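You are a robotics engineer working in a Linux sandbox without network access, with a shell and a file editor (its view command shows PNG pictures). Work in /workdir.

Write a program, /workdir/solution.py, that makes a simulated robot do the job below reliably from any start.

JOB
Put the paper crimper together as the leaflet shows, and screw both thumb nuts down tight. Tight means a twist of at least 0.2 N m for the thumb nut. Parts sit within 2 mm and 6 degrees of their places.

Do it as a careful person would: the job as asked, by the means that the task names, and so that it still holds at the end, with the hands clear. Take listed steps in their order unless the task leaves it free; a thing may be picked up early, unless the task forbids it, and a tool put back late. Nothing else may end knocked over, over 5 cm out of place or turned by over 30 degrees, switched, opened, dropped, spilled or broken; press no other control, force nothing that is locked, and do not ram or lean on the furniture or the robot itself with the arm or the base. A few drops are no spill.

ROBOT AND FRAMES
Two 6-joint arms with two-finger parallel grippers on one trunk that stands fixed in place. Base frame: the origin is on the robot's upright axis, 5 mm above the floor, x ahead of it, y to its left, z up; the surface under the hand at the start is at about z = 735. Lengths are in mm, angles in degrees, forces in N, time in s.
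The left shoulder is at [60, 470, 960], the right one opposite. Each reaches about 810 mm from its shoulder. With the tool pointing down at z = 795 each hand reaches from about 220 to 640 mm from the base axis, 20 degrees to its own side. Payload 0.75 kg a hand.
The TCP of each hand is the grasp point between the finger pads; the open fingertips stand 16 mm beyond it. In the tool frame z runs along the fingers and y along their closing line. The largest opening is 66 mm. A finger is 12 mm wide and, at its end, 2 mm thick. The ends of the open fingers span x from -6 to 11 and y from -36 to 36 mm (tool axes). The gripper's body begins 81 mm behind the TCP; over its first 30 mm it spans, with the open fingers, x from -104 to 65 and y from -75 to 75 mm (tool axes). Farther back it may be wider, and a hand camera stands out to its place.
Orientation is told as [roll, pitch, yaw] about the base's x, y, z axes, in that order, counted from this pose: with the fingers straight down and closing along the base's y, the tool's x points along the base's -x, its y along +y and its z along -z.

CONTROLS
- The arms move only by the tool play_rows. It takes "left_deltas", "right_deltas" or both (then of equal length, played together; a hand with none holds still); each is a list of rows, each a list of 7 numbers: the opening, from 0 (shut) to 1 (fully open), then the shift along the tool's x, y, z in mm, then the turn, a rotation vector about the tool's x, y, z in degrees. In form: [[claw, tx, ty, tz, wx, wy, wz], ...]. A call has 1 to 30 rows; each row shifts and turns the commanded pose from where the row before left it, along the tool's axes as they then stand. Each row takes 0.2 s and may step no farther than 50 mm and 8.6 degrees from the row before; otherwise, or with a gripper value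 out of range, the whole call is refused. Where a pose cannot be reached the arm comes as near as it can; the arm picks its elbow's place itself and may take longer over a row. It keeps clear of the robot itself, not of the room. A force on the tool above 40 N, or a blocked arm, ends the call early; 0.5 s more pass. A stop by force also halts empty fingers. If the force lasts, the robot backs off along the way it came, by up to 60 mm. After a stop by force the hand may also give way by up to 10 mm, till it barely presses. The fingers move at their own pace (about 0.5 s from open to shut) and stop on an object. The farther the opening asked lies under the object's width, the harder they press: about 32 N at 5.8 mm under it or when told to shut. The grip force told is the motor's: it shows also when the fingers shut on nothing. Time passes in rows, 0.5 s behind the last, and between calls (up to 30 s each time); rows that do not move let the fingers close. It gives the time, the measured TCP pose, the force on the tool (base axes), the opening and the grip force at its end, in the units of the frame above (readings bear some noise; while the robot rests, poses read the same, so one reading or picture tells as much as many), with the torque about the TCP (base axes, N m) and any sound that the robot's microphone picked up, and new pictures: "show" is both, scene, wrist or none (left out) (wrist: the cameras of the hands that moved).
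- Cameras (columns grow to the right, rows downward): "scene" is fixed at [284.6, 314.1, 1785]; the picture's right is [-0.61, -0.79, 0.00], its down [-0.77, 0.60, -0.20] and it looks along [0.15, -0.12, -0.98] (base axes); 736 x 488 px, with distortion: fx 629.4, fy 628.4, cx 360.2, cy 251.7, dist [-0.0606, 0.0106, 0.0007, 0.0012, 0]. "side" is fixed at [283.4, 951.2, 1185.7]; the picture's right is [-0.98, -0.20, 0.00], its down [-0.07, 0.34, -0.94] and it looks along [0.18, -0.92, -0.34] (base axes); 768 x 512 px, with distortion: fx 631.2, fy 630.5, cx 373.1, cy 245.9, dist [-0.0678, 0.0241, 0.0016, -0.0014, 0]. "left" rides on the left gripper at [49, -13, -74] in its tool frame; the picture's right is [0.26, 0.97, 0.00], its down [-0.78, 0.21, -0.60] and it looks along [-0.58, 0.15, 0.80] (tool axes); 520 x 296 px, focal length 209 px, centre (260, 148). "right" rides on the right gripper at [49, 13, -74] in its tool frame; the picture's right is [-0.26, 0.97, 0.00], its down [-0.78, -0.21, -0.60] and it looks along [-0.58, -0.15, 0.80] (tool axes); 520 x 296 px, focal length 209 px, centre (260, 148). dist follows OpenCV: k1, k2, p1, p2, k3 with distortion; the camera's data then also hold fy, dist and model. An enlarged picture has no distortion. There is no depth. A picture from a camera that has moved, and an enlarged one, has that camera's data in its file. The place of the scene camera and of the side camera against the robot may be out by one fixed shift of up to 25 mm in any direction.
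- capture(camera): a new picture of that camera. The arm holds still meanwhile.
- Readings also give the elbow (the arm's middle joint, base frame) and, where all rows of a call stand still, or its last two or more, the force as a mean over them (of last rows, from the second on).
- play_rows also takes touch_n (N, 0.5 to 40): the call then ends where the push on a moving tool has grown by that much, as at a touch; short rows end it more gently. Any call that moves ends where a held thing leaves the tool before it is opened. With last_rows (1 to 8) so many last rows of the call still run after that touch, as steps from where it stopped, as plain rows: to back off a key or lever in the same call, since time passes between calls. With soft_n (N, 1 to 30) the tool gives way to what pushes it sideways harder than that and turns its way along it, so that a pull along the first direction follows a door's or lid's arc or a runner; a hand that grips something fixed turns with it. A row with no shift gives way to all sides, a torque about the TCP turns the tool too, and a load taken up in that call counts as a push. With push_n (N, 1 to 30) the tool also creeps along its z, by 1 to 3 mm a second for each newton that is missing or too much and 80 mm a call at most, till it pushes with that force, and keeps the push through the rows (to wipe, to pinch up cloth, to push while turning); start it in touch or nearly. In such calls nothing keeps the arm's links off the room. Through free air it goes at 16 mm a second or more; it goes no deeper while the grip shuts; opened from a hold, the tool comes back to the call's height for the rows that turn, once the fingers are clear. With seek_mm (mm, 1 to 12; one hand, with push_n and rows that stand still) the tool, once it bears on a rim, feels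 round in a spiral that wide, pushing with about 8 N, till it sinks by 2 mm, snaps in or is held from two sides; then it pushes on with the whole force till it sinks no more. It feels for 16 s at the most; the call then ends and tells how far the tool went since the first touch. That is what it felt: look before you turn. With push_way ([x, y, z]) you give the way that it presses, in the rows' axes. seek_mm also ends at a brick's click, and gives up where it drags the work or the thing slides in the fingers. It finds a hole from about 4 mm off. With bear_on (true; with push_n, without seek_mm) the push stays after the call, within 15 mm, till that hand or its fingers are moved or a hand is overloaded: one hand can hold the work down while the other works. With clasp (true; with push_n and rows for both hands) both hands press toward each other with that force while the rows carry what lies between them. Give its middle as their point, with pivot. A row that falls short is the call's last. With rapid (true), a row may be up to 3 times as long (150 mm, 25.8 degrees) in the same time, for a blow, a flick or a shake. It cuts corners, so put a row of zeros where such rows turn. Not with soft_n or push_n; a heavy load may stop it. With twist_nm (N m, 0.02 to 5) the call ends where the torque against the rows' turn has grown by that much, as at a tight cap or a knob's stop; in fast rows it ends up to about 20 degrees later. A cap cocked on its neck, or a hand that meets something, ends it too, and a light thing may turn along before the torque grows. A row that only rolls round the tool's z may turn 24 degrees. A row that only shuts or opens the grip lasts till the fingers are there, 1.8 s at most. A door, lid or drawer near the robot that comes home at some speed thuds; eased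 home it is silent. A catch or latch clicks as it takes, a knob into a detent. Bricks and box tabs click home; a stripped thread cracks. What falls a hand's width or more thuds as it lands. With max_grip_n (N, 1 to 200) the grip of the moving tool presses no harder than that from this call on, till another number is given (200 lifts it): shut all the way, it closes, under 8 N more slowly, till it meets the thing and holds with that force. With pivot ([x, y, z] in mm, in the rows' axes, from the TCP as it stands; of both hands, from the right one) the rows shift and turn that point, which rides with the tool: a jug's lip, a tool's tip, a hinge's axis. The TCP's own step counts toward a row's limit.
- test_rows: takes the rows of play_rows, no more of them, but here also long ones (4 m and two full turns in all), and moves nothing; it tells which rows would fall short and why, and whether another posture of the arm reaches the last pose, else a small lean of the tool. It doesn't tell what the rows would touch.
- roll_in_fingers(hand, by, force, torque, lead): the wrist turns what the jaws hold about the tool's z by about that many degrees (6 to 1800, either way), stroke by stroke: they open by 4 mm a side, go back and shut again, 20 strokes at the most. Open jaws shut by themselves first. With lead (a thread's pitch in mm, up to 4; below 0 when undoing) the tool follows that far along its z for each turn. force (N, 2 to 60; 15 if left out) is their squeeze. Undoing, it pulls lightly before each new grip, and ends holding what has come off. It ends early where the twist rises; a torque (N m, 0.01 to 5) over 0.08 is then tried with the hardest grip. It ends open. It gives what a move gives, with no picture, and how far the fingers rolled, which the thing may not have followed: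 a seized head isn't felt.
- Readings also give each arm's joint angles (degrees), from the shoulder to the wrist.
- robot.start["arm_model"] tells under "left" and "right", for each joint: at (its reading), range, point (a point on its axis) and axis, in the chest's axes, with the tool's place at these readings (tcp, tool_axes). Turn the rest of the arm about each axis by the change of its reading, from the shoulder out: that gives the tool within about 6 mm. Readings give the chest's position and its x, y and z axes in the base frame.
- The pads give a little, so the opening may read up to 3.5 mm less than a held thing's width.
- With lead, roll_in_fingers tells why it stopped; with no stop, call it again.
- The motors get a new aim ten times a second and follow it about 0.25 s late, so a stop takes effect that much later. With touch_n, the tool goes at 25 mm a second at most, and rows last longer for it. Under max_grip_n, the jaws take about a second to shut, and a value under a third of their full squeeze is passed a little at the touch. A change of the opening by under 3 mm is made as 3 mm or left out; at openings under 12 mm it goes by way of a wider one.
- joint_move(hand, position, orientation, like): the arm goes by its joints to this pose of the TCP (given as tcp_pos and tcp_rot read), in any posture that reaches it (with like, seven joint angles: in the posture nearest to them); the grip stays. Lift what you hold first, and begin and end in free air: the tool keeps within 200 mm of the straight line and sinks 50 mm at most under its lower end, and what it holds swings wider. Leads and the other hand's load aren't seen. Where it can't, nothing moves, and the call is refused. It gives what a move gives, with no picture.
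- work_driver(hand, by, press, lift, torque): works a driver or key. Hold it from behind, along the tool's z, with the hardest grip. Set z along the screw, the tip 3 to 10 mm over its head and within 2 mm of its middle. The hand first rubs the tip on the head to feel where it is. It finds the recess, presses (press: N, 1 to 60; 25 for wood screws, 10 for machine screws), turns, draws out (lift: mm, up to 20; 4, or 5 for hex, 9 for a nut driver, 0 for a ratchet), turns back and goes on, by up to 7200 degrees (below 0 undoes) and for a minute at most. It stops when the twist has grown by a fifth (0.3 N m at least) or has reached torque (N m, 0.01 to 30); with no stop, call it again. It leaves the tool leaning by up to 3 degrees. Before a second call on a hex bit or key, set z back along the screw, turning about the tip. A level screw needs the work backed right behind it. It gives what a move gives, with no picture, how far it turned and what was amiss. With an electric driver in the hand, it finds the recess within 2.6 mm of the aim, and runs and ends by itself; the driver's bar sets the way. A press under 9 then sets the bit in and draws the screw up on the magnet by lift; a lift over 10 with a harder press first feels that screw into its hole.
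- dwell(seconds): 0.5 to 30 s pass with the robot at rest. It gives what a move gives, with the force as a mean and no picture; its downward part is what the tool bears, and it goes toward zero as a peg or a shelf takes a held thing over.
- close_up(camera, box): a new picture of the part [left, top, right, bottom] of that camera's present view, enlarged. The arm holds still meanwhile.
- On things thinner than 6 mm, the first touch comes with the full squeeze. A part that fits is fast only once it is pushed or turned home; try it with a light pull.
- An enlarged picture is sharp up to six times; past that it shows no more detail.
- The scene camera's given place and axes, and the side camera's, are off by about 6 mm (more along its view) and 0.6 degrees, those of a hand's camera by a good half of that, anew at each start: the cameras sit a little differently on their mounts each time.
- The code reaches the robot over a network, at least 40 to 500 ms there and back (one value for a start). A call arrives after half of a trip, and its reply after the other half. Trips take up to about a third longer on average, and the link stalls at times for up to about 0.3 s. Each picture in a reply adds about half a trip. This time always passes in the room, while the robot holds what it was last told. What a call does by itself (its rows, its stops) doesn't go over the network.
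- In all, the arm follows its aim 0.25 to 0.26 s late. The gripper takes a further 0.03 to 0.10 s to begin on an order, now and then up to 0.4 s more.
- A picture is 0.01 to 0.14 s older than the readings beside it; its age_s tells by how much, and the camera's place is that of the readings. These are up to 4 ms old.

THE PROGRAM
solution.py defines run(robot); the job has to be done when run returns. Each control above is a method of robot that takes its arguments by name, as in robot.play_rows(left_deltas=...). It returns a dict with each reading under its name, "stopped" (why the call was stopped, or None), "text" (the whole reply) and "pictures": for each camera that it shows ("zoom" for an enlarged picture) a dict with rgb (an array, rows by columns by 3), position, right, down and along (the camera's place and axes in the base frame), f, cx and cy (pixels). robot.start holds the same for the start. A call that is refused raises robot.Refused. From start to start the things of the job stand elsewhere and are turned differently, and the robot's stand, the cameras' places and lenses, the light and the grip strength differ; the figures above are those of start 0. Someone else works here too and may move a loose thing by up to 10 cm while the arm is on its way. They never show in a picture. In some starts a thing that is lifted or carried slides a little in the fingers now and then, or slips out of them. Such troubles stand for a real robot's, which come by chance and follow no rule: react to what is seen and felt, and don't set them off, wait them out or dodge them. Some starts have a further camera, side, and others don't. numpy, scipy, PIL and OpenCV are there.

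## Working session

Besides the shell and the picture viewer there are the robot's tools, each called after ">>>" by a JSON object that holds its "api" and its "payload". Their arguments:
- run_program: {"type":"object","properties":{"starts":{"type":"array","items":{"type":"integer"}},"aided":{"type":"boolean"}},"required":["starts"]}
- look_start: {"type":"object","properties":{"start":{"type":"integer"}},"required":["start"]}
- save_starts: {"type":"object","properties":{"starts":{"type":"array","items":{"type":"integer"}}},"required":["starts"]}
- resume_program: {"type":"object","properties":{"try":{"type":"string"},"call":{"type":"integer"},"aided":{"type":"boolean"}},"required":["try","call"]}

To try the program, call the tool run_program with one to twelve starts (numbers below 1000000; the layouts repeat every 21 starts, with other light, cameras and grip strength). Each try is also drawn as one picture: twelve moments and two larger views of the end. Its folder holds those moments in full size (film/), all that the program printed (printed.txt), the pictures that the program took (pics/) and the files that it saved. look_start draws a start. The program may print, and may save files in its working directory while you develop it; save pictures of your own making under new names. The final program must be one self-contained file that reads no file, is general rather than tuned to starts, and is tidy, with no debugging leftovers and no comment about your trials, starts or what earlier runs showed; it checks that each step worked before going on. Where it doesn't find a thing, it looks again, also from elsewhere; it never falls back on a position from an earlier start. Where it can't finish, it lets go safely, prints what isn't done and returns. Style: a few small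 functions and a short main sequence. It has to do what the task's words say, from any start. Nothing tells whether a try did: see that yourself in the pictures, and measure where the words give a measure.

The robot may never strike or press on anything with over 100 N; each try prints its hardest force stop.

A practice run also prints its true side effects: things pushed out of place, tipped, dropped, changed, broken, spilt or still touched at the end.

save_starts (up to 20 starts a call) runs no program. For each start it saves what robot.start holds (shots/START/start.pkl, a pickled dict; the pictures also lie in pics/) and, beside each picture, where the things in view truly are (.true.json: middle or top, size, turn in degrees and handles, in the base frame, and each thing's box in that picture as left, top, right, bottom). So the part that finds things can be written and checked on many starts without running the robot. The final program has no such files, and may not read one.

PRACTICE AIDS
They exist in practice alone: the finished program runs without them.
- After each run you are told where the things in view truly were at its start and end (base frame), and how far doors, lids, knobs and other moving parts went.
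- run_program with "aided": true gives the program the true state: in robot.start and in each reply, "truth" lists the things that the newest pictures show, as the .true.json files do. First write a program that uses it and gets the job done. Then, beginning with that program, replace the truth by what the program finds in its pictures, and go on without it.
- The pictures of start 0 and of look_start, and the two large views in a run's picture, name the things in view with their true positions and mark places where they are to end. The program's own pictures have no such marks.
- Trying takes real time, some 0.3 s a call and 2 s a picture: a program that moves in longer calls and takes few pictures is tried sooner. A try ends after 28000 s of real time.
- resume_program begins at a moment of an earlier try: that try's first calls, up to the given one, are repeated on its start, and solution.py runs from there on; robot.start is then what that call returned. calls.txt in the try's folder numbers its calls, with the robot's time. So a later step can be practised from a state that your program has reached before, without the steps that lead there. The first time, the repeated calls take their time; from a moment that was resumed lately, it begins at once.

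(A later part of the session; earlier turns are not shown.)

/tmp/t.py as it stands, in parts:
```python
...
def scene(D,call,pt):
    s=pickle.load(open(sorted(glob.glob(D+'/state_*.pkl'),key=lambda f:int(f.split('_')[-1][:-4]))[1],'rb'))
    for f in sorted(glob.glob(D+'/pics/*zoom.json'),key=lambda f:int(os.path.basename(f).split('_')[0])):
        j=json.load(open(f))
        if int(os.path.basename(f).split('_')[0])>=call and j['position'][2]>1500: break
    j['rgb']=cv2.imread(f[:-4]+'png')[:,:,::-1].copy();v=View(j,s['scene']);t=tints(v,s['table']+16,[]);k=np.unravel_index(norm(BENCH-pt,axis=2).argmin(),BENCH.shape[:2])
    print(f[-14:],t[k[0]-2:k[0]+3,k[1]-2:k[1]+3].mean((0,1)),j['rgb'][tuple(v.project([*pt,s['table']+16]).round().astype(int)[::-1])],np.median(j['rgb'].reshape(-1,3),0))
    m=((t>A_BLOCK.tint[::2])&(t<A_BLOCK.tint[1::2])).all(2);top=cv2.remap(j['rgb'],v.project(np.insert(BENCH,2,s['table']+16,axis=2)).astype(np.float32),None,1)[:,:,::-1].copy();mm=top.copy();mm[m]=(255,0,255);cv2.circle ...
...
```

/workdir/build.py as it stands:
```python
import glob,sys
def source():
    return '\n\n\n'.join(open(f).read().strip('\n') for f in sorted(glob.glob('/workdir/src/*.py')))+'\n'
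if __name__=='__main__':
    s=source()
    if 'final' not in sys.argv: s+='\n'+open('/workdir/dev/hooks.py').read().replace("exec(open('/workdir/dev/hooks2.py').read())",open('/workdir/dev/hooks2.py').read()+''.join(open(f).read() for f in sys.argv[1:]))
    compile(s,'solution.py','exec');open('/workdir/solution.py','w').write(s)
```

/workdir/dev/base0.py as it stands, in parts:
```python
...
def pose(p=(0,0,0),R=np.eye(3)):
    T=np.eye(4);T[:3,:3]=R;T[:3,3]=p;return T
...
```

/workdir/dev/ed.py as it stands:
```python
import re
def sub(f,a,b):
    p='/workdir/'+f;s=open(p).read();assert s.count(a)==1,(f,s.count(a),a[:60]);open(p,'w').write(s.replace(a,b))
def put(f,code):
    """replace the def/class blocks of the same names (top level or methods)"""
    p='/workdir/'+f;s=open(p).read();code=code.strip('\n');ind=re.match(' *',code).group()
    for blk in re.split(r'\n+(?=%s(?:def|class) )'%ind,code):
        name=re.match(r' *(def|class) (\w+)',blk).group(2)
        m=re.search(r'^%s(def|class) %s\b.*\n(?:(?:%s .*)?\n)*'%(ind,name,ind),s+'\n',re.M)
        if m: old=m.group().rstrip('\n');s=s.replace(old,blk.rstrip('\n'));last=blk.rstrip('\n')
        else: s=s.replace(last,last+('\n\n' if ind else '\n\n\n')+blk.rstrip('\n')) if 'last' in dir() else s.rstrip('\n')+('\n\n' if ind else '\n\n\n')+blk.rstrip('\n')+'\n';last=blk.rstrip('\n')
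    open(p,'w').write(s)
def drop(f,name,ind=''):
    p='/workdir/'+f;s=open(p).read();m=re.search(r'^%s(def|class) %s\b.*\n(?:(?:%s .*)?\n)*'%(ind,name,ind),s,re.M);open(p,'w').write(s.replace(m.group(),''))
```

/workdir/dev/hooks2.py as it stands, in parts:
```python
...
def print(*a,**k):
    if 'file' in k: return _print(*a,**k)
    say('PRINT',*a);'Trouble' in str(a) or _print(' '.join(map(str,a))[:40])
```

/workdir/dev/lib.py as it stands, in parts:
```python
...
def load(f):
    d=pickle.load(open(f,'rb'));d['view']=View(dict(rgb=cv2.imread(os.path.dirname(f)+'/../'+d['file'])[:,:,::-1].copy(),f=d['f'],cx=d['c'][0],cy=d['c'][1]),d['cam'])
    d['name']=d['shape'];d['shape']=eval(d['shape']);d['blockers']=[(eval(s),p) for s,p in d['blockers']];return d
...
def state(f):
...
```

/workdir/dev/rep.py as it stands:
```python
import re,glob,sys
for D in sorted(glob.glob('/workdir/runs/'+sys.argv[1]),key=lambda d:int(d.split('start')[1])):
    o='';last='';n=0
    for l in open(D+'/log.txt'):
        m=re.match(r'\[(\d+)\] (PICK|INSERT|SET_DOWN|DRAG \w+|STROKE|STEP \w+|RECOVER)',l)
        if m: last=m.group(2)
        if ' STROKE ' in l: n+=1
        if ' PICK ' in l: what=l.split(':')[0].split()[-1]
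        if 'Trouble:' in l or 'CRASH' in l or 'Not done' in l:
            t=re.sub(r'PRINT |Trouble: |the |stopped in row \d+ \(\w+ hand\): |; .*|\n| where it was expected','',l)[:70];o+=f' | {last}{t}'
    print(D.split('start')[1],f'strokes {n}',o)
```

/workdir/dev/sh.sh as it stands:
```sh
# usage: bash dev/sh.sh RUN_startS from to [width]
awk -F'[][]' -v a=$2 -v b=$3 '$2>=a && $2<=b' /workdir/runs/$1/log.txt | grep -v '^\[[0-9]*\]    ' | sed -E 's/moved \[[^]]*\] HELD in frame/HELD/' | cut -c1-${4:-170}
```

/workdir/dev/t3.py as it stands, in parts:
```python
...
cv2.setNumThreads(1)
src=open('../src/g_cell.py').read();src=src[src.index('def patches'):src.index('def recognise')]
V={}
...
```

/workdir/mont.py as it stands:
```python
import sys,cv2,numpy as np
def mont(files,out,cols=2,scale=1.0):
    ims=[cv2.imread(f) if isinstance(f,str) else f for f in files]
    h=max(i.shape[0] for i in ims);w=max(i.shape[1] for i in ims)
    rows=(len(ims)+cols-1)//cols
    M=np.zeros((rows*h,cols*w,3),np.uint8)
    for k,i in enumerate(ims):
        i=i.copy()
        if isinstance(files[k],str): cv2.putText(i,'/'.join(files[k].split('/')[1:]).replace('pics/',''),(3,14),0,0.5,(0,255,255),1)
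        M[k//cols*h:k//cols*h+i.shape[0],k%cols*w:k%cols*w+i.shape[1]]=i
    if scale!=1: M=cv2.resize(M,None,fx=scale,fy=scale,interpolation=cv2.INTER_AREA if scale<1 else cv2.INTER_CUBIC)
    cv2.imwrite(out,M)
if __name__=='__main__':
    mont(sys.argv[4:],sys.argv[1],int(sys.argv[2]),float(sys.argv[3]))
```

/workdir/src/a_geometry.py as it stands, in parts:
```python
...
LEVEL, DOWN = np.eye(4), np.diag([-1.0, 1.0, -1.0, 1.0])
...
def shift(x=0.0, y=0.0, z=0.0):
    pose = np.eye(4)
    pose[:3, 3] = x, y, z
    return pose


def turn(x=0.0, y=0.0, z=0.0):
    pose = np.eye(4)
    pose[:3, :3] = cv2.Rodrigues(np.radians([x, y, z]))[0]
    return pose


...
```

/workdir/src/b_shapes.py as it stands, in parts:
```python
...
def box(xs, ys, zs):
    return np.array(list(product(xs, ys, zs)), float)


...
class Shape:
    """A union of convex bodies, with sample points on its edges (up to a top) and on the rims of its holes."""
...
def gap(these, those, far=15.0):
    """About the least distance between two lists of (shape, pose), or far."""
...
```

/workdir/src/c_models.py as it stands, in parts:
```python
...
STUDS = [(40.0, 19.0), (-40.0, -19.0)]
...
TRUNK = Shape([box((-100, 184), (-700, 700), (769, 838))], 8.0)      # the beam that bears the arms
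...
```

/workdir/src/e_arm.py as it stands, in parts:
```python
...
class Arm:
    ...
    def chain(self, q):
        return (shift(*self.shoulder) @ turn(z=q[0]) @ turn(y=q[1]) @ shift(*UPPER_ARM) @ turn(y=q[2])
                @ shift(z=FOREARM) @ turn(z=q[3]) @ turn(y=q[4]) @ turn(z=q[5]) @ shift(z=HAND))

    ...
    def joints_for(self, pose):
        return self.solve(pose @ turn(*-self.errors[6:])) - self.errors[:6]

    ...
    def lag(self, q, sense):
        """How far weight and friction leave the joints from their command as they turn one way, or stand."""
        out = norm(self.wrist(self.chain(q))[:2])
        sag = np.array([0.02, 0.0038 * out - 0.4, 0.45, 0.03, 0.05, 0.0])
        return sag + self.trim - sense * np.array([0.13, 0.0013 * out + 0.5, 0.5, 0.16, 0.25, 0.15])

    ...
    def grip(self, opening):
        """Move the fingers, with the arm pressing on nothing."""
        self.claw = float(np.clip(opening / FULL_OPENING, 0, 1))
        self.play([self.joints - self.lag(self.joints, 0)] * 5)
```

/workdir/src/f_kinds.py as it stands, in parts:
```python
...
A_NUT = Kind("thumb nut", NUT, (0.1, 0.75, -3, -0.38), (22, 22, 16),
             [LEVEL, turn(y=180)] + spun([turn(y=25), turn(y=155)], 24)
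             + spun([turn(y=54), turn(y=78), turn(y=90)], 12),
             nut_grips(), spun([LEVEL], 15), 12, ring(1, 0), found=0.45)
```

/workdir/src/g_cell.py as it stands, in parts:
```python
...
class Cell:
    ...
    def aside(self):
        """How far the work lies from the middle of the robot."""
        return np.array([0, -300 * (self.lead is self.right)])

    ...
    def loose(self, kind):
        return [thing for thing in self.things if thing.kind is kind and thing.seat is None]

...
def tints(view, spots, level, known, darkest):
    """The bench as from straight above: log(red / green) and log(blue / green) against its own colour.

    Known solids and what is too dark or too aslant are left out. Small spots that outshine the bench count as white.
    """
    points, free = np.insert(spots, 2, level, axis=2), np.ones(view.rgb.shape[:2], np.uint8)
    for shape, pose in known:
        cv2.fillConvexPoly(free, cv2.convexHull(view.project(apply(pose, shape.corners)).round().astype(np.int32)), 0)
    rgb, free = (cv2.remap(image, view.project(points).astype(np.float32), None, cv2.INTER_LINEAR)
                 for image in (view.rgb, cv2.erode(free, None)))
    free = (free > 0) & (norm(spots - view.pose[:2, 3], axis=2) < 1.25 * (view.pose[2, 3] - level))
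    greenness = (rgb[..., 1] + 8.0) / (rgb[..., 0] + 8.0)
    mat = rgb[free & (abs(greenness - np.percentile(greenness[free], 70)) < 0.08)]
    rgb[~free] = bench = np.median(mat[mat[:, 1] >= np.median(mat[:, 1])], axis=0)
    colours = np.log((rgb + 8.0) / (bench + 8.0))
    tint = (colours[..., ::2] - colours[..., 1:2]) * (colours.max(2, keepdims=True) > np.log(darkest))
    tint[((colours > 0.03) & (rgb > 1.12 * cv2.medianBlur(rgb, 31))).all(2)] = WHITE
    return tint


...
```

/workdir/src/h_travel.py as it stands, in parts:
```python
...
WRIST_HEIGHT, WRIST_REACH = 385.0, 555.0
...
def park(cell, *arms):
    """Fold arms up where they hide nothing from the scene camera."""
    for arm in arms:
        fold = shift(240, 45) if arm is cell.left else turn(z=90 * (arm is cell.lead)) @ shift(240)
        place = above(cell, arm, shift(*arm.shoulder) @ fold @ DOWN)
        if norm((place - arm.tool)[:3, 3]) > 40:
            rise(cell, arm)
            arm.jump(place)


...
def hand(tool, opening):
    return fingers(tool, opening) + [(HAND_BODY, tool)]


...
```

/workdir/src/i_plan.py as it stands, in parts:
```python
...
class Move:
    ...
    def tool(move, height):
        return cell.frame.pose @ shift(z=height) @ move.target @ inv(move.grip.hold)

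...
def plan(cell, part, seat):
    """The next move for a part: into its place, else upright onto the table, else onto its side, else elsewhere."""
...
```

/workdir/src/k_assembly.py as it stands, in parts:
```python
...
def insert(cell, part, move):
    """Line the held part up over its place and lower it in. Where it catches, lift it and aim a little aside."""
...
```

```bash
cd /workdir; cat src/c_models.py | sed -n 1,79p; ls runs/069_start2005/*.pkl | tr '\n' ' '; grep -E "STOP|PICK" runs/069_start2005/log.txt | cut -c1-200 | tail -15; grep -E "PICK" runs/069_start388/log.txt runs/069_start2026/log.txt | grep nut | cut -c1-200; cat dev/lib.py
```

```text
# ---------------------------------------------------------------- the parts and the gripper

POST_TOP = 98.0
STUDS = [(40.0, 19.0), (-40.0, -19.0)]
THREAD = 6.0
TIP = np.array([3.15, 0.0, 16.0])
FULL_OPENING = 66.0


def frame_shape():
    bodies = [np.vstack([lathe([(12, 0.7), (12, 16.6), (10.8, 17.9)], x, y)
                         for x, y in product((-67.8, 67.8), (-42.8, 42.8))])]
    for x, y in STUDS:
        xs = (x - 6, x + 6)
        bodies += [np.vstack([box(xs, (5.33 * s, 28 * s), (17.9, 94)), box(xs, (7.3 * s, 28 * s), [POST_TOP])])
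                   for s in (-1, 1)]
        bodies += [box(xs, (-5.33, 5.33), (17.9, 42)),
                   lathe([(3, POST_TOP), (3, 116.8), (1.8, 118)], x, y),
                   lathe([(2.85, POST_TOP), (2.85, 102.8), (2, 104)], x, -y)]
    return Shape(bodies, 1.0)


def roller_shape(knob):
    bodies = [spindle([(13.9, -29.3), (14.8, -28.4), (14.8, 28.4), (13.9, 29.3)])]
    for s in (-1, 1):
        bodies += [spindle([(6.4, 29.3 * s), (6.4, 32.3 * s), (5.35, 33.3 * s)]),
                   spindle([(5, 33.3 * s), (5, 54 if knob and s > 0 else 50 * s)])]
    return Shape(bodies + knob * [spindle([(19.3, 54), (20.8, 55.5), (20.8, 69.5), (19.3, 71)])], 1.0,
                 rough=0.5, shiny=True)


def block_shape():
    web = np.vstack([box((-6.4, 6.4), (-5, 5), (-6.7, 8)), box((-6.4, 6.4), (-4, 4), [-8])])
    flanges = [np.vstack([box((6.4 * s, 9.83 * s), (-11, 11), (-2.5, 8)), box((7.55 * s, 9.83 * s), (-11, 11), [-4.9])])
               for s in (-1, 1)]
    return Shape([web] + flanges, 0.5)


def plate_shape(z=0.0, under=()):
    rims = [(ring(3.35, z + 4 * s, x, y), UP * s) for x, y, s in product((-40, 40), (-19, 19), (-1, 1))]
    return Shape([box((-55, 55), (-27, 27), (z - 4, z + 4)), *under], 0.8, rims)


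def nut_shape():
    bodies = [lathe([(12.03, 8), (13.1, 7), (13.1, -1), (12.03, -2)]), lathe([(7, -2), (7, -8)])]
    return Shape(bodies, 0.5, [(ring(3.25, 8), UP), (ring(3.25, -8), -UP), (ring(4.1, -8), -UP)], rough=0.25)


def board_shape(cradle_top):
    bodies = [box((-135, 135), (-110, 110), (0, 8))]
    bodies += [box((x - 3, x + 3), (-90, -54), (4, 20)) for x in (-90, -40)]
    bodies += [lathe([(3, 4), (3, 16)], x, -72) for x in (55, 105)]
    for x, y in product((-110, -30), (59, -6)):
        bodies += [box((x - 4, x + 4), (y + low, y + high), (4, top))
                   for low, high, top in ((-15, -9, cradle_top), (-9, 9, 27), (9, 15, cradle_top))]
    return Shape(bodies, 1.0, top=8.1)


def finger_shape(side):
    waist = box((-16.8, 15.6), (4.2, 22.1), [-25])
    wedge = np.vstack([box((-1.8, 8.1), (0, 2.07), [16]), waist])
    knuckle = np.vstack([waist, box((-25, 25), (6, 28), [-40]), box((-25, 29), (7, 28), [-50]),
                         box((-20, 22), (9, 28), [-65])])
    return Shape([wedge * (1, side, 1), knuckle * (1, side, 1)], 0.5)


FRAME, BLOCK, PLATE, NUT = frame_shape(), block_shape(), plate_shape(), nut_shape()
DRIVE_ROLLER, UPPER_ROLLER = roller_shape(knob=True), roller_shape(knob=False)
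CLOSED_FRAME = plate_shape(POST_TOP + 4, FRAME.bodies)
BOARD, BOARD_AS_SUPPORT = board_shape(cradle_top=39), board_shape(cradle_top=27)
LEAFLET = Shape([np.vstack([box((-210, 210), [0], [4]), box((-210, 210), [151], (0, 265))])], 3.0)
TRUNK = Shape([box((-100, 184), (-700, 700), (769, 838))], 8.0)      # the beam that bears the arms
FINGERS = {side: finger_shape(side) for side in (-1, 1)}
HAND_BODY = Shape([box((-32, 32), (-77, 77), (-115, -62)), box((-36, 36), (-46, 46), (-235, -115)),
                   box((-112, -32), (-30, 30), (-140, -75)), box((32, 70), (-30, 30), (-100, -64))], 1.5)


def fingers(tool, opening):
    return [(shape, tool @ shift(y=side * opening / 2)) for side, shape in FINGERS.items()]
runs/069_start2005/state_0.pkl runs/069_start2005/state_173.pkl runs/069_start2005/state_213.pkl runs/069_start2005/state_248.pkl runs/069_start2005/state_279.pkl runs/069_start2005/state_315.pkl runs/069_start2005/state_356.pkl [319] PICK top plate: [ 395.6 -415.7  767.1] yaw -133.0 tilt 0.4 | right lean 0 w 54 cost 2 final True t 478.1
[372] PICK thumb nut: [ 231.2 -575.9  751.9] yaw 0.9 tilt 0.0 | right lean 0 w 26 cost 13 final True t 593.8
[380] play_rows STOP None | right hand out of reach, approached as far as the arm can: row 2 (row 2: the arm would meet the robot's body; short by 3.0 mm and 0.0 degrees) / right joints allow a turn a
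[395] PICK thumb nut: [ 231.3 -575.9  752. ] yaw 0.3 tilt 0.2 | right lean 0 w 26 cost 15 final True t 644.0
[405] play_rows STOP None | right hand out of reach, approached as far as the arm can: row 2 (row 2: the arm would meet the robot's body; short by 6.0 mm and 0.0 degrees) / right joints allow a turn a
[420] PICK thumb nut: [ 231.3 -575.6  752. ] yaw 0.3 tilt 0.2 | right lean 0 w 26 cost 15 final True t 699.5
[433] play_rows STOP None | right hand out of reach, approached as far as the arm can: row 3 (row 3: the arm would meet the robot's body; short by 5.0 mm and 0.0 degrees) / right joints allow a turn a
[448] PICK thumb nut: [ 231.3 -575.5  751.9] yaw 0.7 tilt 0.3 | right lean 0 w 26 cost 16 final True t 760.3
[456] play_rows STOP None | right hand out of reach, approached as far as the arm can: row 3 (row 3: the arm would meet the robot's body; short by 6.0 mm and 0.0 degrees) / right joints allow a turn a
[471] PICK thumb nut: [ 231.5 -575.8  752.2] yaw 0.5 tilt 0.5 | right lean 0 w 26 cost 16 final True t 811.3
[479] play_rows STOP None | right hand out of reach, approached as far as the arm can: row 2 (row 2: the arm would meet the robot's body; short by 5.0 mm and 0.0 degrees) / right joints allow a turn a
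[494] PICK thumb nut: [ 231.2 -575.9  752. ] yaw 0.4 tilt 0.4 | right lean 0 w 26 cost 16 final True t 861.3
[502] play_rows STOP None | right hand out of reach, approached as far as the arm can: row 2 (row 2: the arm would meet the robot's body; short by 5.0 mm and 0.0 degrees) / right joints allow a turn a
[517] PICK thumb nut: [ 231.4 -575.7  752. ] yaw -0.4 tilt 0.3 | right lean 0 w 26 cost 15 final True t 911.3
[523] play_rows STOP None | right hand out of reach, approached as far as the arm can: row 5 (row 5: the arm would meet the robot's body; short by 3.0 mm and 0.0 degrees) / right joints allow a turn a
runs/069_start388/log.txt:[337] PICK thumb nut: [ 200.7 -583.   753.1] yaw -0.2 tilt 0.5 | right lean 20 w 26 cost 4 final False t 549.2
runs/069_start388/log.txt:[359] PICK thumb nut: [ 321.9 -227.9  753.6] yaw 30.1 tilt 0.4 | right lean 0 w 26 cost 0 final True t 599.6
runs/069_start388/log.txt:[580] PICK thumb nut: [ 220.7 -629.6  753.3] yaw 0.1 tilt 0.7 | right lean 15 w 26 cost 2 final False t 1034.8
runs/069_start388/log.txt:[602] PICK thumb nut: [ 319.6 -110.3  754.2] yaw 59.8 tilt 0.3 | right lean 0 w 26 cost 3 final True t 1084.0
runs/069_start2026/log.txt:[463] PICK thumb nut: [ 199.9 -583.9  752.7] yaw 1.4 tilt 0.5 | right lean 20 w 26 cost 4 final False t 686.9
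runs/069_start2026/log.txt:[489] PICK thumb nut: [ 322.2 -228.4  753.3] yaw 30.1 tilt 0.4 | right lean 0 w 26 cost 0 final True t 746.4
runs/069_start2026/log.txt:[716] PICK thumb nut: [ 219.8 -630.7  753. ] yaw 0.1 tilt 0.4 | right lean 0 w 26 cost 17 final True t 1195.8
import sys,pickle,glob,json,time
sys.path.insert(0,'/workdir')
for _f in sorted(glob.glob('/workdir/src/*.py')): exec(compile(open(_f).read(),_f,'exec'))
from mont import mont
np.set_printoptions(precision=2,suppress=True,linewidth=160)
def draw(view,items,blockers=(),zoom=1,text=''):
    im=cv2.resize(view.rgb[:,:,::-1],None,fx=zoom,fy=zoom,interpolation=cv2.INTER_CUBIC).copy()
    for k,(shape,pose) in enumerate(items):
        _,px,_=outline(view,shape,pose,blockers,most=900)
        for u,v in (px+.5)*zoom-.5: im[int(round(v)),int(round(u))]=[(0,0,255),(255,0,255),(0,255,255),(255,255,0)][k%4]
    cv2.putText(im,text,(3,14),0,.5,(0,255,255))
    return im
def camera_pose(p):
    pose=shift(*p['position']);pose[:3,:3]=Rotation.from_matrix(np.c_[p['right'],p['down'],p['along']]).as_matrix();return pose
import os
def load(f):
    d=pickle.load(open(f,'rb'));d['view']=View(dict(rgb=cv2.imread(os.path.dirname(f)+'/../'+d['file'])[:,:,::-1].copy(),f=d['f'],cx=d['c'][0],cy=d['c'][1]),d['cam'])
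    d['name']=d['shape'];d['shape']=eval(d['shape']);d['blockers']=[(eval(s),p) for s,p in d['blockers']];return d
def card(d,pose=None,text='',w=390):
    pose=d['pose'] if pose is None else pose;v=d['view'];px=v.project(apply(pose,d['shape'].corners));lo,hi=np.clip(px.min(0),0,v.size),np.clip(px.max(0),0,v.size)
    z=float(np.clip(min(w/(hi[0]-lo[0]+40),w*.66/(hi[1]-lo[1]+30)),.3,3));h=int(w*.66)
    im=cv2.warpAffine(v.rgb[:,:,::-1],np.c_[np.eye(2)*z,(w/2,h/2)-z*(lo+hi)/2],(w,h),flags=cv2.INTER_LINEAR)
    for u,y in (outline(v,d['shape'],pose,d['blockers'],most=600)[1]-(lo+hi)/2)*z+(w/2,h/2):
        if 0<=u<w-1 and 0<=y<h-1: im[int(round(y)),int(round(u))]=(255,0,255) if d['name'] in('NUT','DRIVE_ROLLER','BOARD') else (0,0,255)
    cv2.rectangle(im,(0,0),(w,14),0,-1);cv2.putText(im,text,(2,11),0,.4,(0,255,255));return im
def state(f):
    s=pickle.load(open('/workdir/runs/'+f+'.pkl','rb'))
    class R: start={**s['reply'],**s['start'],'pictures':s['plain']}
    c=Cell(R);c.table=s['table'];c.scene.mount=s['scene']
    c.things=[Thing(globals()[k],p,q) for k,p,q in s['things']];c.leaflet,c.frame,c.board=c.things[:3]
    for k,p in s['homes'].items(): c.things[k].slid_from=(p,)
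    for a,v in zip(c.arms,s['arms']): a.errors,a.trim,a.claw,a.command,a.camera.mount,k,a.hold=v;a.load=None if k is None else c.things[k]
    return c
```

View /workdir/runs/069_start2005/film.png

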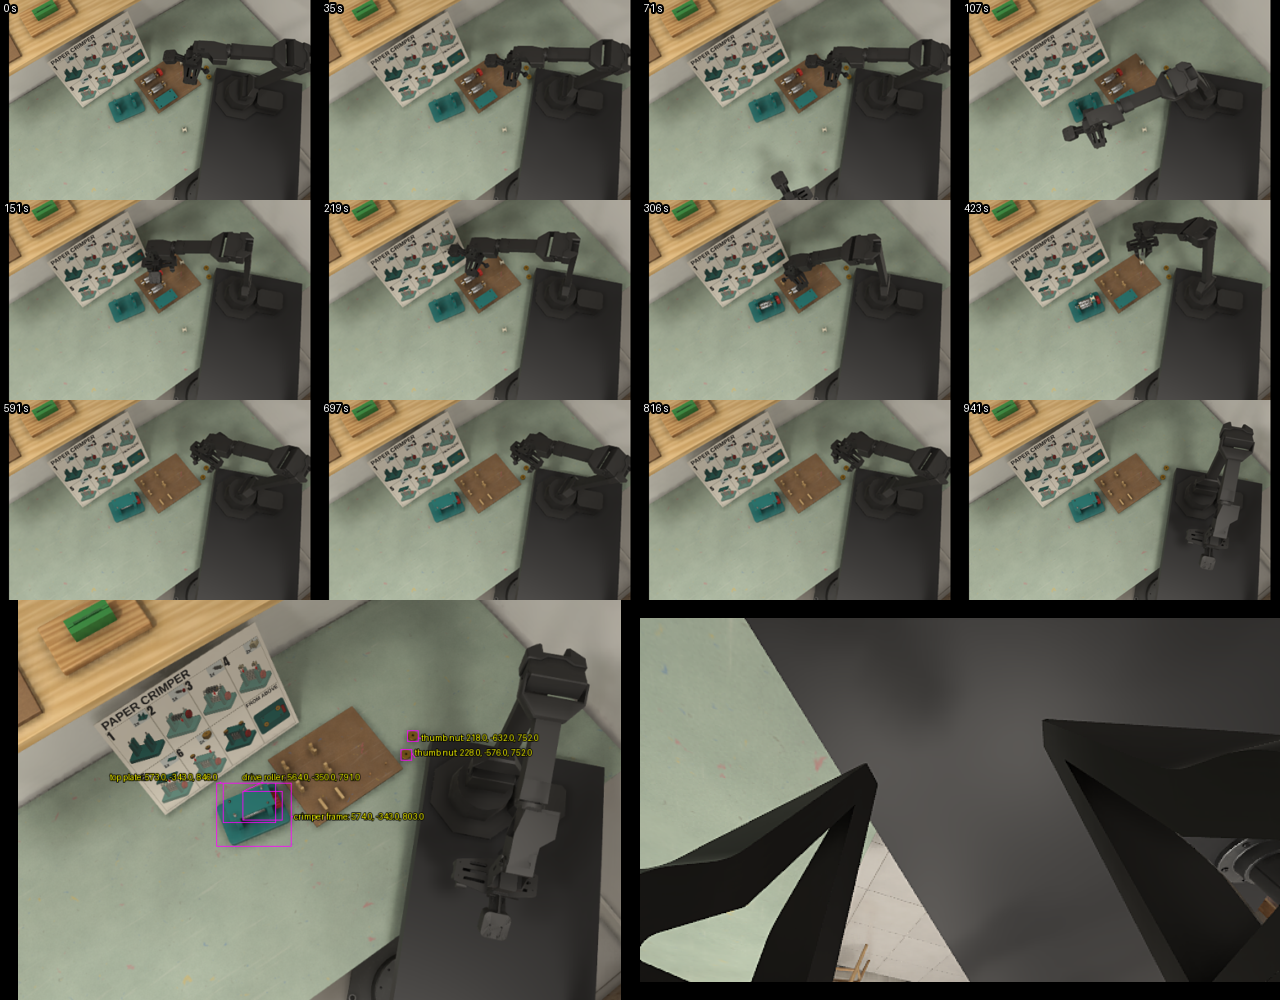

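```bash
cd /workdir/dev; cat > t2005.py <<'E'
from lib import *
import lib
c=state('069_start2005/state_356');c.arms=[c.right]
n=min(c.loose(A_NUT),key=lambda p:-p.pose[1,3]);n.pose=shift(231.2,-575.9,751.9)
seat=shift(*STUDS[0],114)
m=plan(c,n,seat);tool=n.pose@inv(m.grip.hold);print(m.cost,m.final,tool[:3],c.right.joints_for(tool),c.right.errors)
for nm,t in(('true',tool),('read',c.right.chain(c.right.joints_for(tool))),('cmd',c.right.chain(c.right.joints_for(tool)-c.right.lag(c.right.joints_for(tool),np.array([0,1,1,0,-1,0]))))):
  for z in(0,10,20):
    print(nm,z,t[:3,3],[round(gap([(Shape([b],1.),shift(z=z)@p)],[(TRUNK,LEVEL)],40),1) for s,p in hand(t,37) for b in s.bodies])
for X in(184,188,190):
  lib.TRUNK=Shape([box((-100, X), (-700, 700), (769, 838))], 8.0);o=[]
  for x in(175,180,185,190,200,215,231,240):
    n.pose=shift(x,-175.9,751.9)
    try: m=plan(c,n,seat);o.append(f'{x}:{m.cost:.0f}{"F"*m.final}')
    except Trouble: o.append(f'{x}:-')
  print(X,o)
E
python t2005.py
```

```text
13.371426599293464 True [[   1.      0.      0.    228.05]
 [   0.     -1.      0.   -575.9 ]
 [   0.      0.     -1.    764.4 ]] [-32.18   8.37 152.96   0.    18.67 147.82] [0. 0. 0. 0. 0. 0. 0. 0.]
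true 0 [ 228.05 -575.9   764.4 ] [np.float64(27.2), np.float64(19.0), np.float64(27.2), np.float64(19.0), np.float64(12.0), 40, np.float64(1.4), 40]
true 10 [ 228.05 -575.9   764.4 ] [np.float64(27.2), np.float64(19.0), np.float64(27.2), np.float64(19.0), np.float64(12.0), 40, np.float64(11.4), 40]
true 20 [ 228.05 -575.9   764.4 ] [np.float64(27.2), np.float64(19.0), np.float64(27.2), np.float64(19.0), np.float64(12.0), 40, np.float64(21.4), 40]
read 0 [ 228.05 -575.9   764.4 ] [np.float64(27.3), np.float64(19.1), np.float64(27.3), np.float64(19.1), np.float64(12.1), 40, np.float64(1.4), 40]
read 10 [ 228.05 -575.9   764.4 ] [np.float64(27.3), np.float64(19.1), np.float64(27.3), np.float64(19.1), np.float64(12.1), 40, np.float64(11.4), 40]
read 20 [ 228.05 -575.9   764.4 ] [np.float64(27.3), np.float64(19.1), np.float64(27.3), np.float64(19.1), np.float64(12.1), 40, np.float64(21.4), 40]
cmd 0 [ 227.35 -575.58  762.92] [np.float64(26.6), np.float64(18.4), np.float64(26.6), np.float64(18.4), np.float64(11.5), np.float64(39.9), np.float64(-0.0), 40]
cmd 10 [ 227.35 -575.58  762.92] [np.float64(26.6), np.float64(18.4), np.float64(26.6), np.float64(18.4), np.float64(11.5), 40, np.float64(10.0), 40]
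cmd 20 [ 227.35 -575.58  762.92] [np.float64(26.6), np.float64(18.4), np.float64(26.6), np.float64(18.4), np.float64(11.5), 40, np.float64(20.0), 40]
184 ['175:-', '180:-', '185:-', '190:24', '200:5', '215:2', '231:12F', '240:11F']
188 ['175:-', '180:-', '185:-', '190:-', '200:5', '215:2', '231:12F', '240:12F']
190 ['175:-', '180:-', '185:-', '190:-', '200:7', '215:4', '231:12F', '240:12F']
```

```bash
cd /workdir; sh dev/sh.sh 069_start2015 0 380 150 | head -60; ls runs/069_start2015/pics | head -20; cat dev/offline.py | head -40
```

```text
[0] STEP get_ready  t 0.0
[29] search scene 16.1s
[34] search left 3.7s
[48] search right 12.5s
[53] search left 1.0s
[57] search right 1.0s
[60] search right 0.9s
[69] search left 2.2s
[74] search right 0.5s
[129] PRINT Trouble: the scene camera does not make out the frame
[129] RECOVER  t 170.7
[152] search scene 18.0s
[157] search left 3.9s
[167] search right 7.4s
[172] search left 1.1s
[176] search right 1.0s
[179] search right 1.0s
[188] search left 2.2s
[195] search right 2.2s
[199] search left 0.5s
[204] search right 0.6s
[207] search right 0.5s
[214] search left 3.3s
[219] search right 0.4s
[223] search left 0.2s
[228] search right 0.4s
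[231] search right 0.3s
[235] search left 0.3s
[240] search right 0.3s
[244] search left 0.3s
[249] search right 0.4s
[253] search right 0.4s
[281] search scene 17.4s
[286] search left 3.6s
[297] search right 8.9s
[302] search left 1.0s
[306] search right 0.9s
[309] search right 0.9s
[318] search left 2.1s
[325] search right 3.0s
[377] PRINT Trouble: the scene camera does not make out the frame
[377] RECOVER  t 470.9
000_left.json
000_left.png
000_right.json
000_right.png
000_scene.json
000_scene.png
000_side.json
000_side.png
003_zoom.json
003_zoom.png
004_zoom.json
004_zoom.png
005_zoom.json
005_zoom.png
006_zoom.json
006_zoom.png
007_zoom.json
007_zoom.png
009_zoom.json
009_zoom.png
from lib import *
from col import truth
class Fake:
    def __init__(s,n):
        s.start=pickle.load(open(f'/workdir/shots/{n}/start.pkl','rb'))
    def close_up(s,camera,box):
        p=s.start['pictures'][camera];H,W=p['rgb'].shape[:2];z=min(W/(box[2]-box[0]),2.5);K=np.array([[p['f'],0,p['cx']-.5],[0,p['fy'],p['cy']-.5],[0,0,1]]);f,cx,cy=p['f']*z,(p['cx']-box[0])*z,(p['cy']-box[1])*z
        m=cv2.initUndistortRectifyMap(K,p['dist'],None,np.array([[f,0,cx-.5],[0,f,cy-.5],[0,0,1]]),(int((box[2]-box[0])*z),int((box[3]-box[1])*z)),cv2.CV_32FC1)
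        return {'pictures':{'zoom':dict(rgb=cv2.remap(p['rgb'],*m,cv2.INTER_CUBIC),f=f,cx=cx,cy=cy)}}
if __name__=='__main__':
  ims=[]
  for n in map(int,sys.argv[1:]):
    t=time.time();c=Cell(Fake(n));search(c,c.scene);v=c.scene.look(np.insert(BENCH[::20,::20],2,735,axis=2),100);T=truth(n);o=''
    for x in c.things:
        if x.pose is None: o+=f' {x.kind.name[:5]} --';continue
        m=apply(x.pose,np.mean(x.kind.shape.bounds,axis=0));o+=f" {x.kind.name[:5]} {min([norm(m-q['centre']) for q in T if q['name'].endswith(x.kind.name)],default=-1):.0f}"
    print(n,f'{time.time()-t:.1f}s',o);ims.append(draw(v,c.solids()))
  mont(ims[:6],'/workdir/v/a.png',2)
```

```bash
cd /workdir; python - <<'E'
import sys;sys.path.insert(0,'dev')
from ed import sub
sub('src/c_models.py','(769, 838)','(769, 846)')
sub('src/h_travel.py','''    """Fold arms up where they hide nothing from the scene camera."""
    for arm in arms:
        fold = shift(240, 45) if arm is cell.left else turn(z=90 * (arm is cell.lead)) @ shift(240)
''','''    """Fold arms up where they hide no work from the scene camera: ahead of the shoulder, or else over the beam."""
    _, eye_y, eye_z = cell.scene.pose[:3, 3]
    for arm in arms:
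        fold = shift(240, 45 * (arm is cell.left))
        hidden_y = eye_y + (arm.shoulder[1] - eye_y) / (1 - WRIST_HEIGHT / (eye_z - cell.table))
        if abs(hidden_y - cell.aside[1]) < 400:
            fold = turn(z=-90 * np.sign(arm.shoulder[1])) @ shift(240)
''')
sub('src/g_cell.py','< 1.25 * (view.pose[2, 3] - level))','< 1.6 * (view.pose[2, 3] - level) - 100)')
E
cd dev; python t2005.py | head -1; cd ..; python - <<'E'
import pickle,glob,numpy as np,os
for d in glob.glob('shots/*'):
    s=pickle.load(open(d+'/start.pkl','rb'));_,y,z=s['pictures']['scene']['position'];n=int(d[6:])
    h=[y+(a-y)/(1-385/(z-735)) for a in(470,-470)]
    if min(map(abs,h))<490 or n in(388,2005,2026): print(n,np.round(h))
E
python build.py
```

```text
3.4437068819126333 False [[  -0.94    0.     -0.34  238.61]
388 [ 818. -672.]
2005 [ 689. -675.]
1064 [ 968. -468.]
2026 [1077. -450.]
1069 [ 481. -846.]
2015 [  181. -1769.]
```

>>> {"api": "run_program", "payload": {"starts": [2005,2015]}}

```text
start 2005: the program ran to its end; ended at 1604 s after 911 calls; force stops 0; side effects: none; picture: runs/070_start2005/film.png
truly, at the start (base frame, mm): crimper frame middle [574.0, -343.0, 803.0], turned -145.0 degrees; drive roller middle [485.0, -514.0, 776.0], turned 44.0 degrees; upper roller middle [445.0, -462.0, 776.0], turned -129.0 degrees; bearing block middle [347.0, -634.0, 760.0], turned -156.0 degrees; bearing block middle [274.0, -286.0, 752.0], turned 21.0 degrees; top plate middle [392.0, -419.0, 768.0], turned -133.0 degrees; thumb nut middle [218.0, -632.0, 752.0], turned 135.0 degrees; thumb nut middle [198.0, -585.0, 752.0], turned -65.0 degrees; crimper parts board middle [401.0, -516.0, 764.0], turned -133.0 degrees
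truly, at the end (base frame, mm): crimper frame middle [573.0, -343.0, 803.0], turned -144.0 degrees; drive roller middle [565.0, -349.0, 791.0], turned -54.0 degrees; upper roller middle [574.0, -343.0, 821.0], turned 126.0 degrees; bearing block middle [606.0, -319.0, 834.0], turned 36.0 degrees; bearing block middle [541.0, -366.0, 834.0], turned -144.0 degrees; top plate middle [574.0, -343.0, 846.0], turned -144.0 degrees; thumb nut middle [595.0, -304.0, 858.0], turned -25.0 degrees; thumb nut middle [552.0, -381.0, 858.0], turned 128.0 degrees
A thumb nut is down, with 0.37 N m at th
A thumb nut is down, with 0.39 N m at th
The crimper is assembled and both thumb

start 2015: the program ran to its end; ended at 1597 s after 1003 calls; force stops 0; side effects: none; picture: runs/070_start2015/film.png
truly, at the start (base frame, mm): crimper frame middle [545.0, 259.0, 789.0], turned -59.0 degrees; drive roller middle [620.0, 33.0, 762.0], turned 95.0 degrees; upper roller middle [554.0, 35.0, 762.0], turned -84.0 degrees; bearing block middle [458.0, -108.0, 740.0], turned -85.0 degrees; bearing block middle [257.0, -1.0, 738.0], turned -91.0 degrees; top plate middle [487.0, 21.0, 754.0], turned -82.0 degrees; thumb nut middle [373.0, 6.0, 738.0], turned 179.0 degrees; thumb nut middle [531.0, -220.0, 738.0], turned -19.0 degrees; crimper parts board middle [568.0, -34.0, 750.0], turned -82.0 degrees
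truly, at the end (base frame, mm): crimper frame middle [522.0, 282.0, 789.0], turned -62.0 degrees; drive roller middle [527.0, 273.0, 777.0], turned -152.0 degrees; upper roller middle [521.0, 282.0, 806.0], turned -152.0 degrees; bearing block middle [541.0, 247.0, 819.0], turned 118.0 degrees; bearing block middle [503.0, 317.0, 819.0], turned -62.0 degrees; top plate middle [521.0, 282.0, 832.0], turned -62.0 degrees; thumb nut middle [558.0, 255.0, 844.0], turned 139.0 degrees; thumb nut middle [486.0, 308.0, 844.0], turned 72.0 degrees
A thumb nut is down, with 0.34 N m at th
A thumb nut is down, with 0.31 N m at th
The crimper is assembled and both thumb
```

```bash
cd /workdir; python dev/rep.py '070*' | cut -c1-600; cp -r src bak/src_070; python build.py final; cp solution.py bak/final_071.py; wc -l solution.py; awk 'length>120' solution.py; python -m pyflakes solution.py 2>&1 | head; python - <<'E'
import ast,re,collections
s=open('solution.py').read();t=ast.parse(s)
names=set()
for n in ast.walk(t):
    if isinstance(n,(ast.FunctionDef,ast.ClassDef)): names.add(n.name)
    if isinstance(n,ast.Name) and isinstance(n.ctx,ast.Store): names.add(n.id)
    if isinstance(n,ast.Attribute) and isinstance(n.ctx,ast.Store): names.add(n.attr)
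    if isinstance(n,ast.alias): names.add(n.asname or n.name)
    if isinstance(n,ast.arg): names.add(n.arg)
print([n for n in names if len(re.findall(r'\b'+n+r'\b',s))<2])
print(re.findall(r'open\(|pickle|imwrite|truth|log\(',s))
E
```

```text
2005 strokes 18 
2015 strokes 18  | DRAG frame[176] drive roller is not
1608 solution.py
python3.13: No module named pyflakes
[]
['log(', 'log(', 'log(', 'log(', 'log(', 'log(']
```

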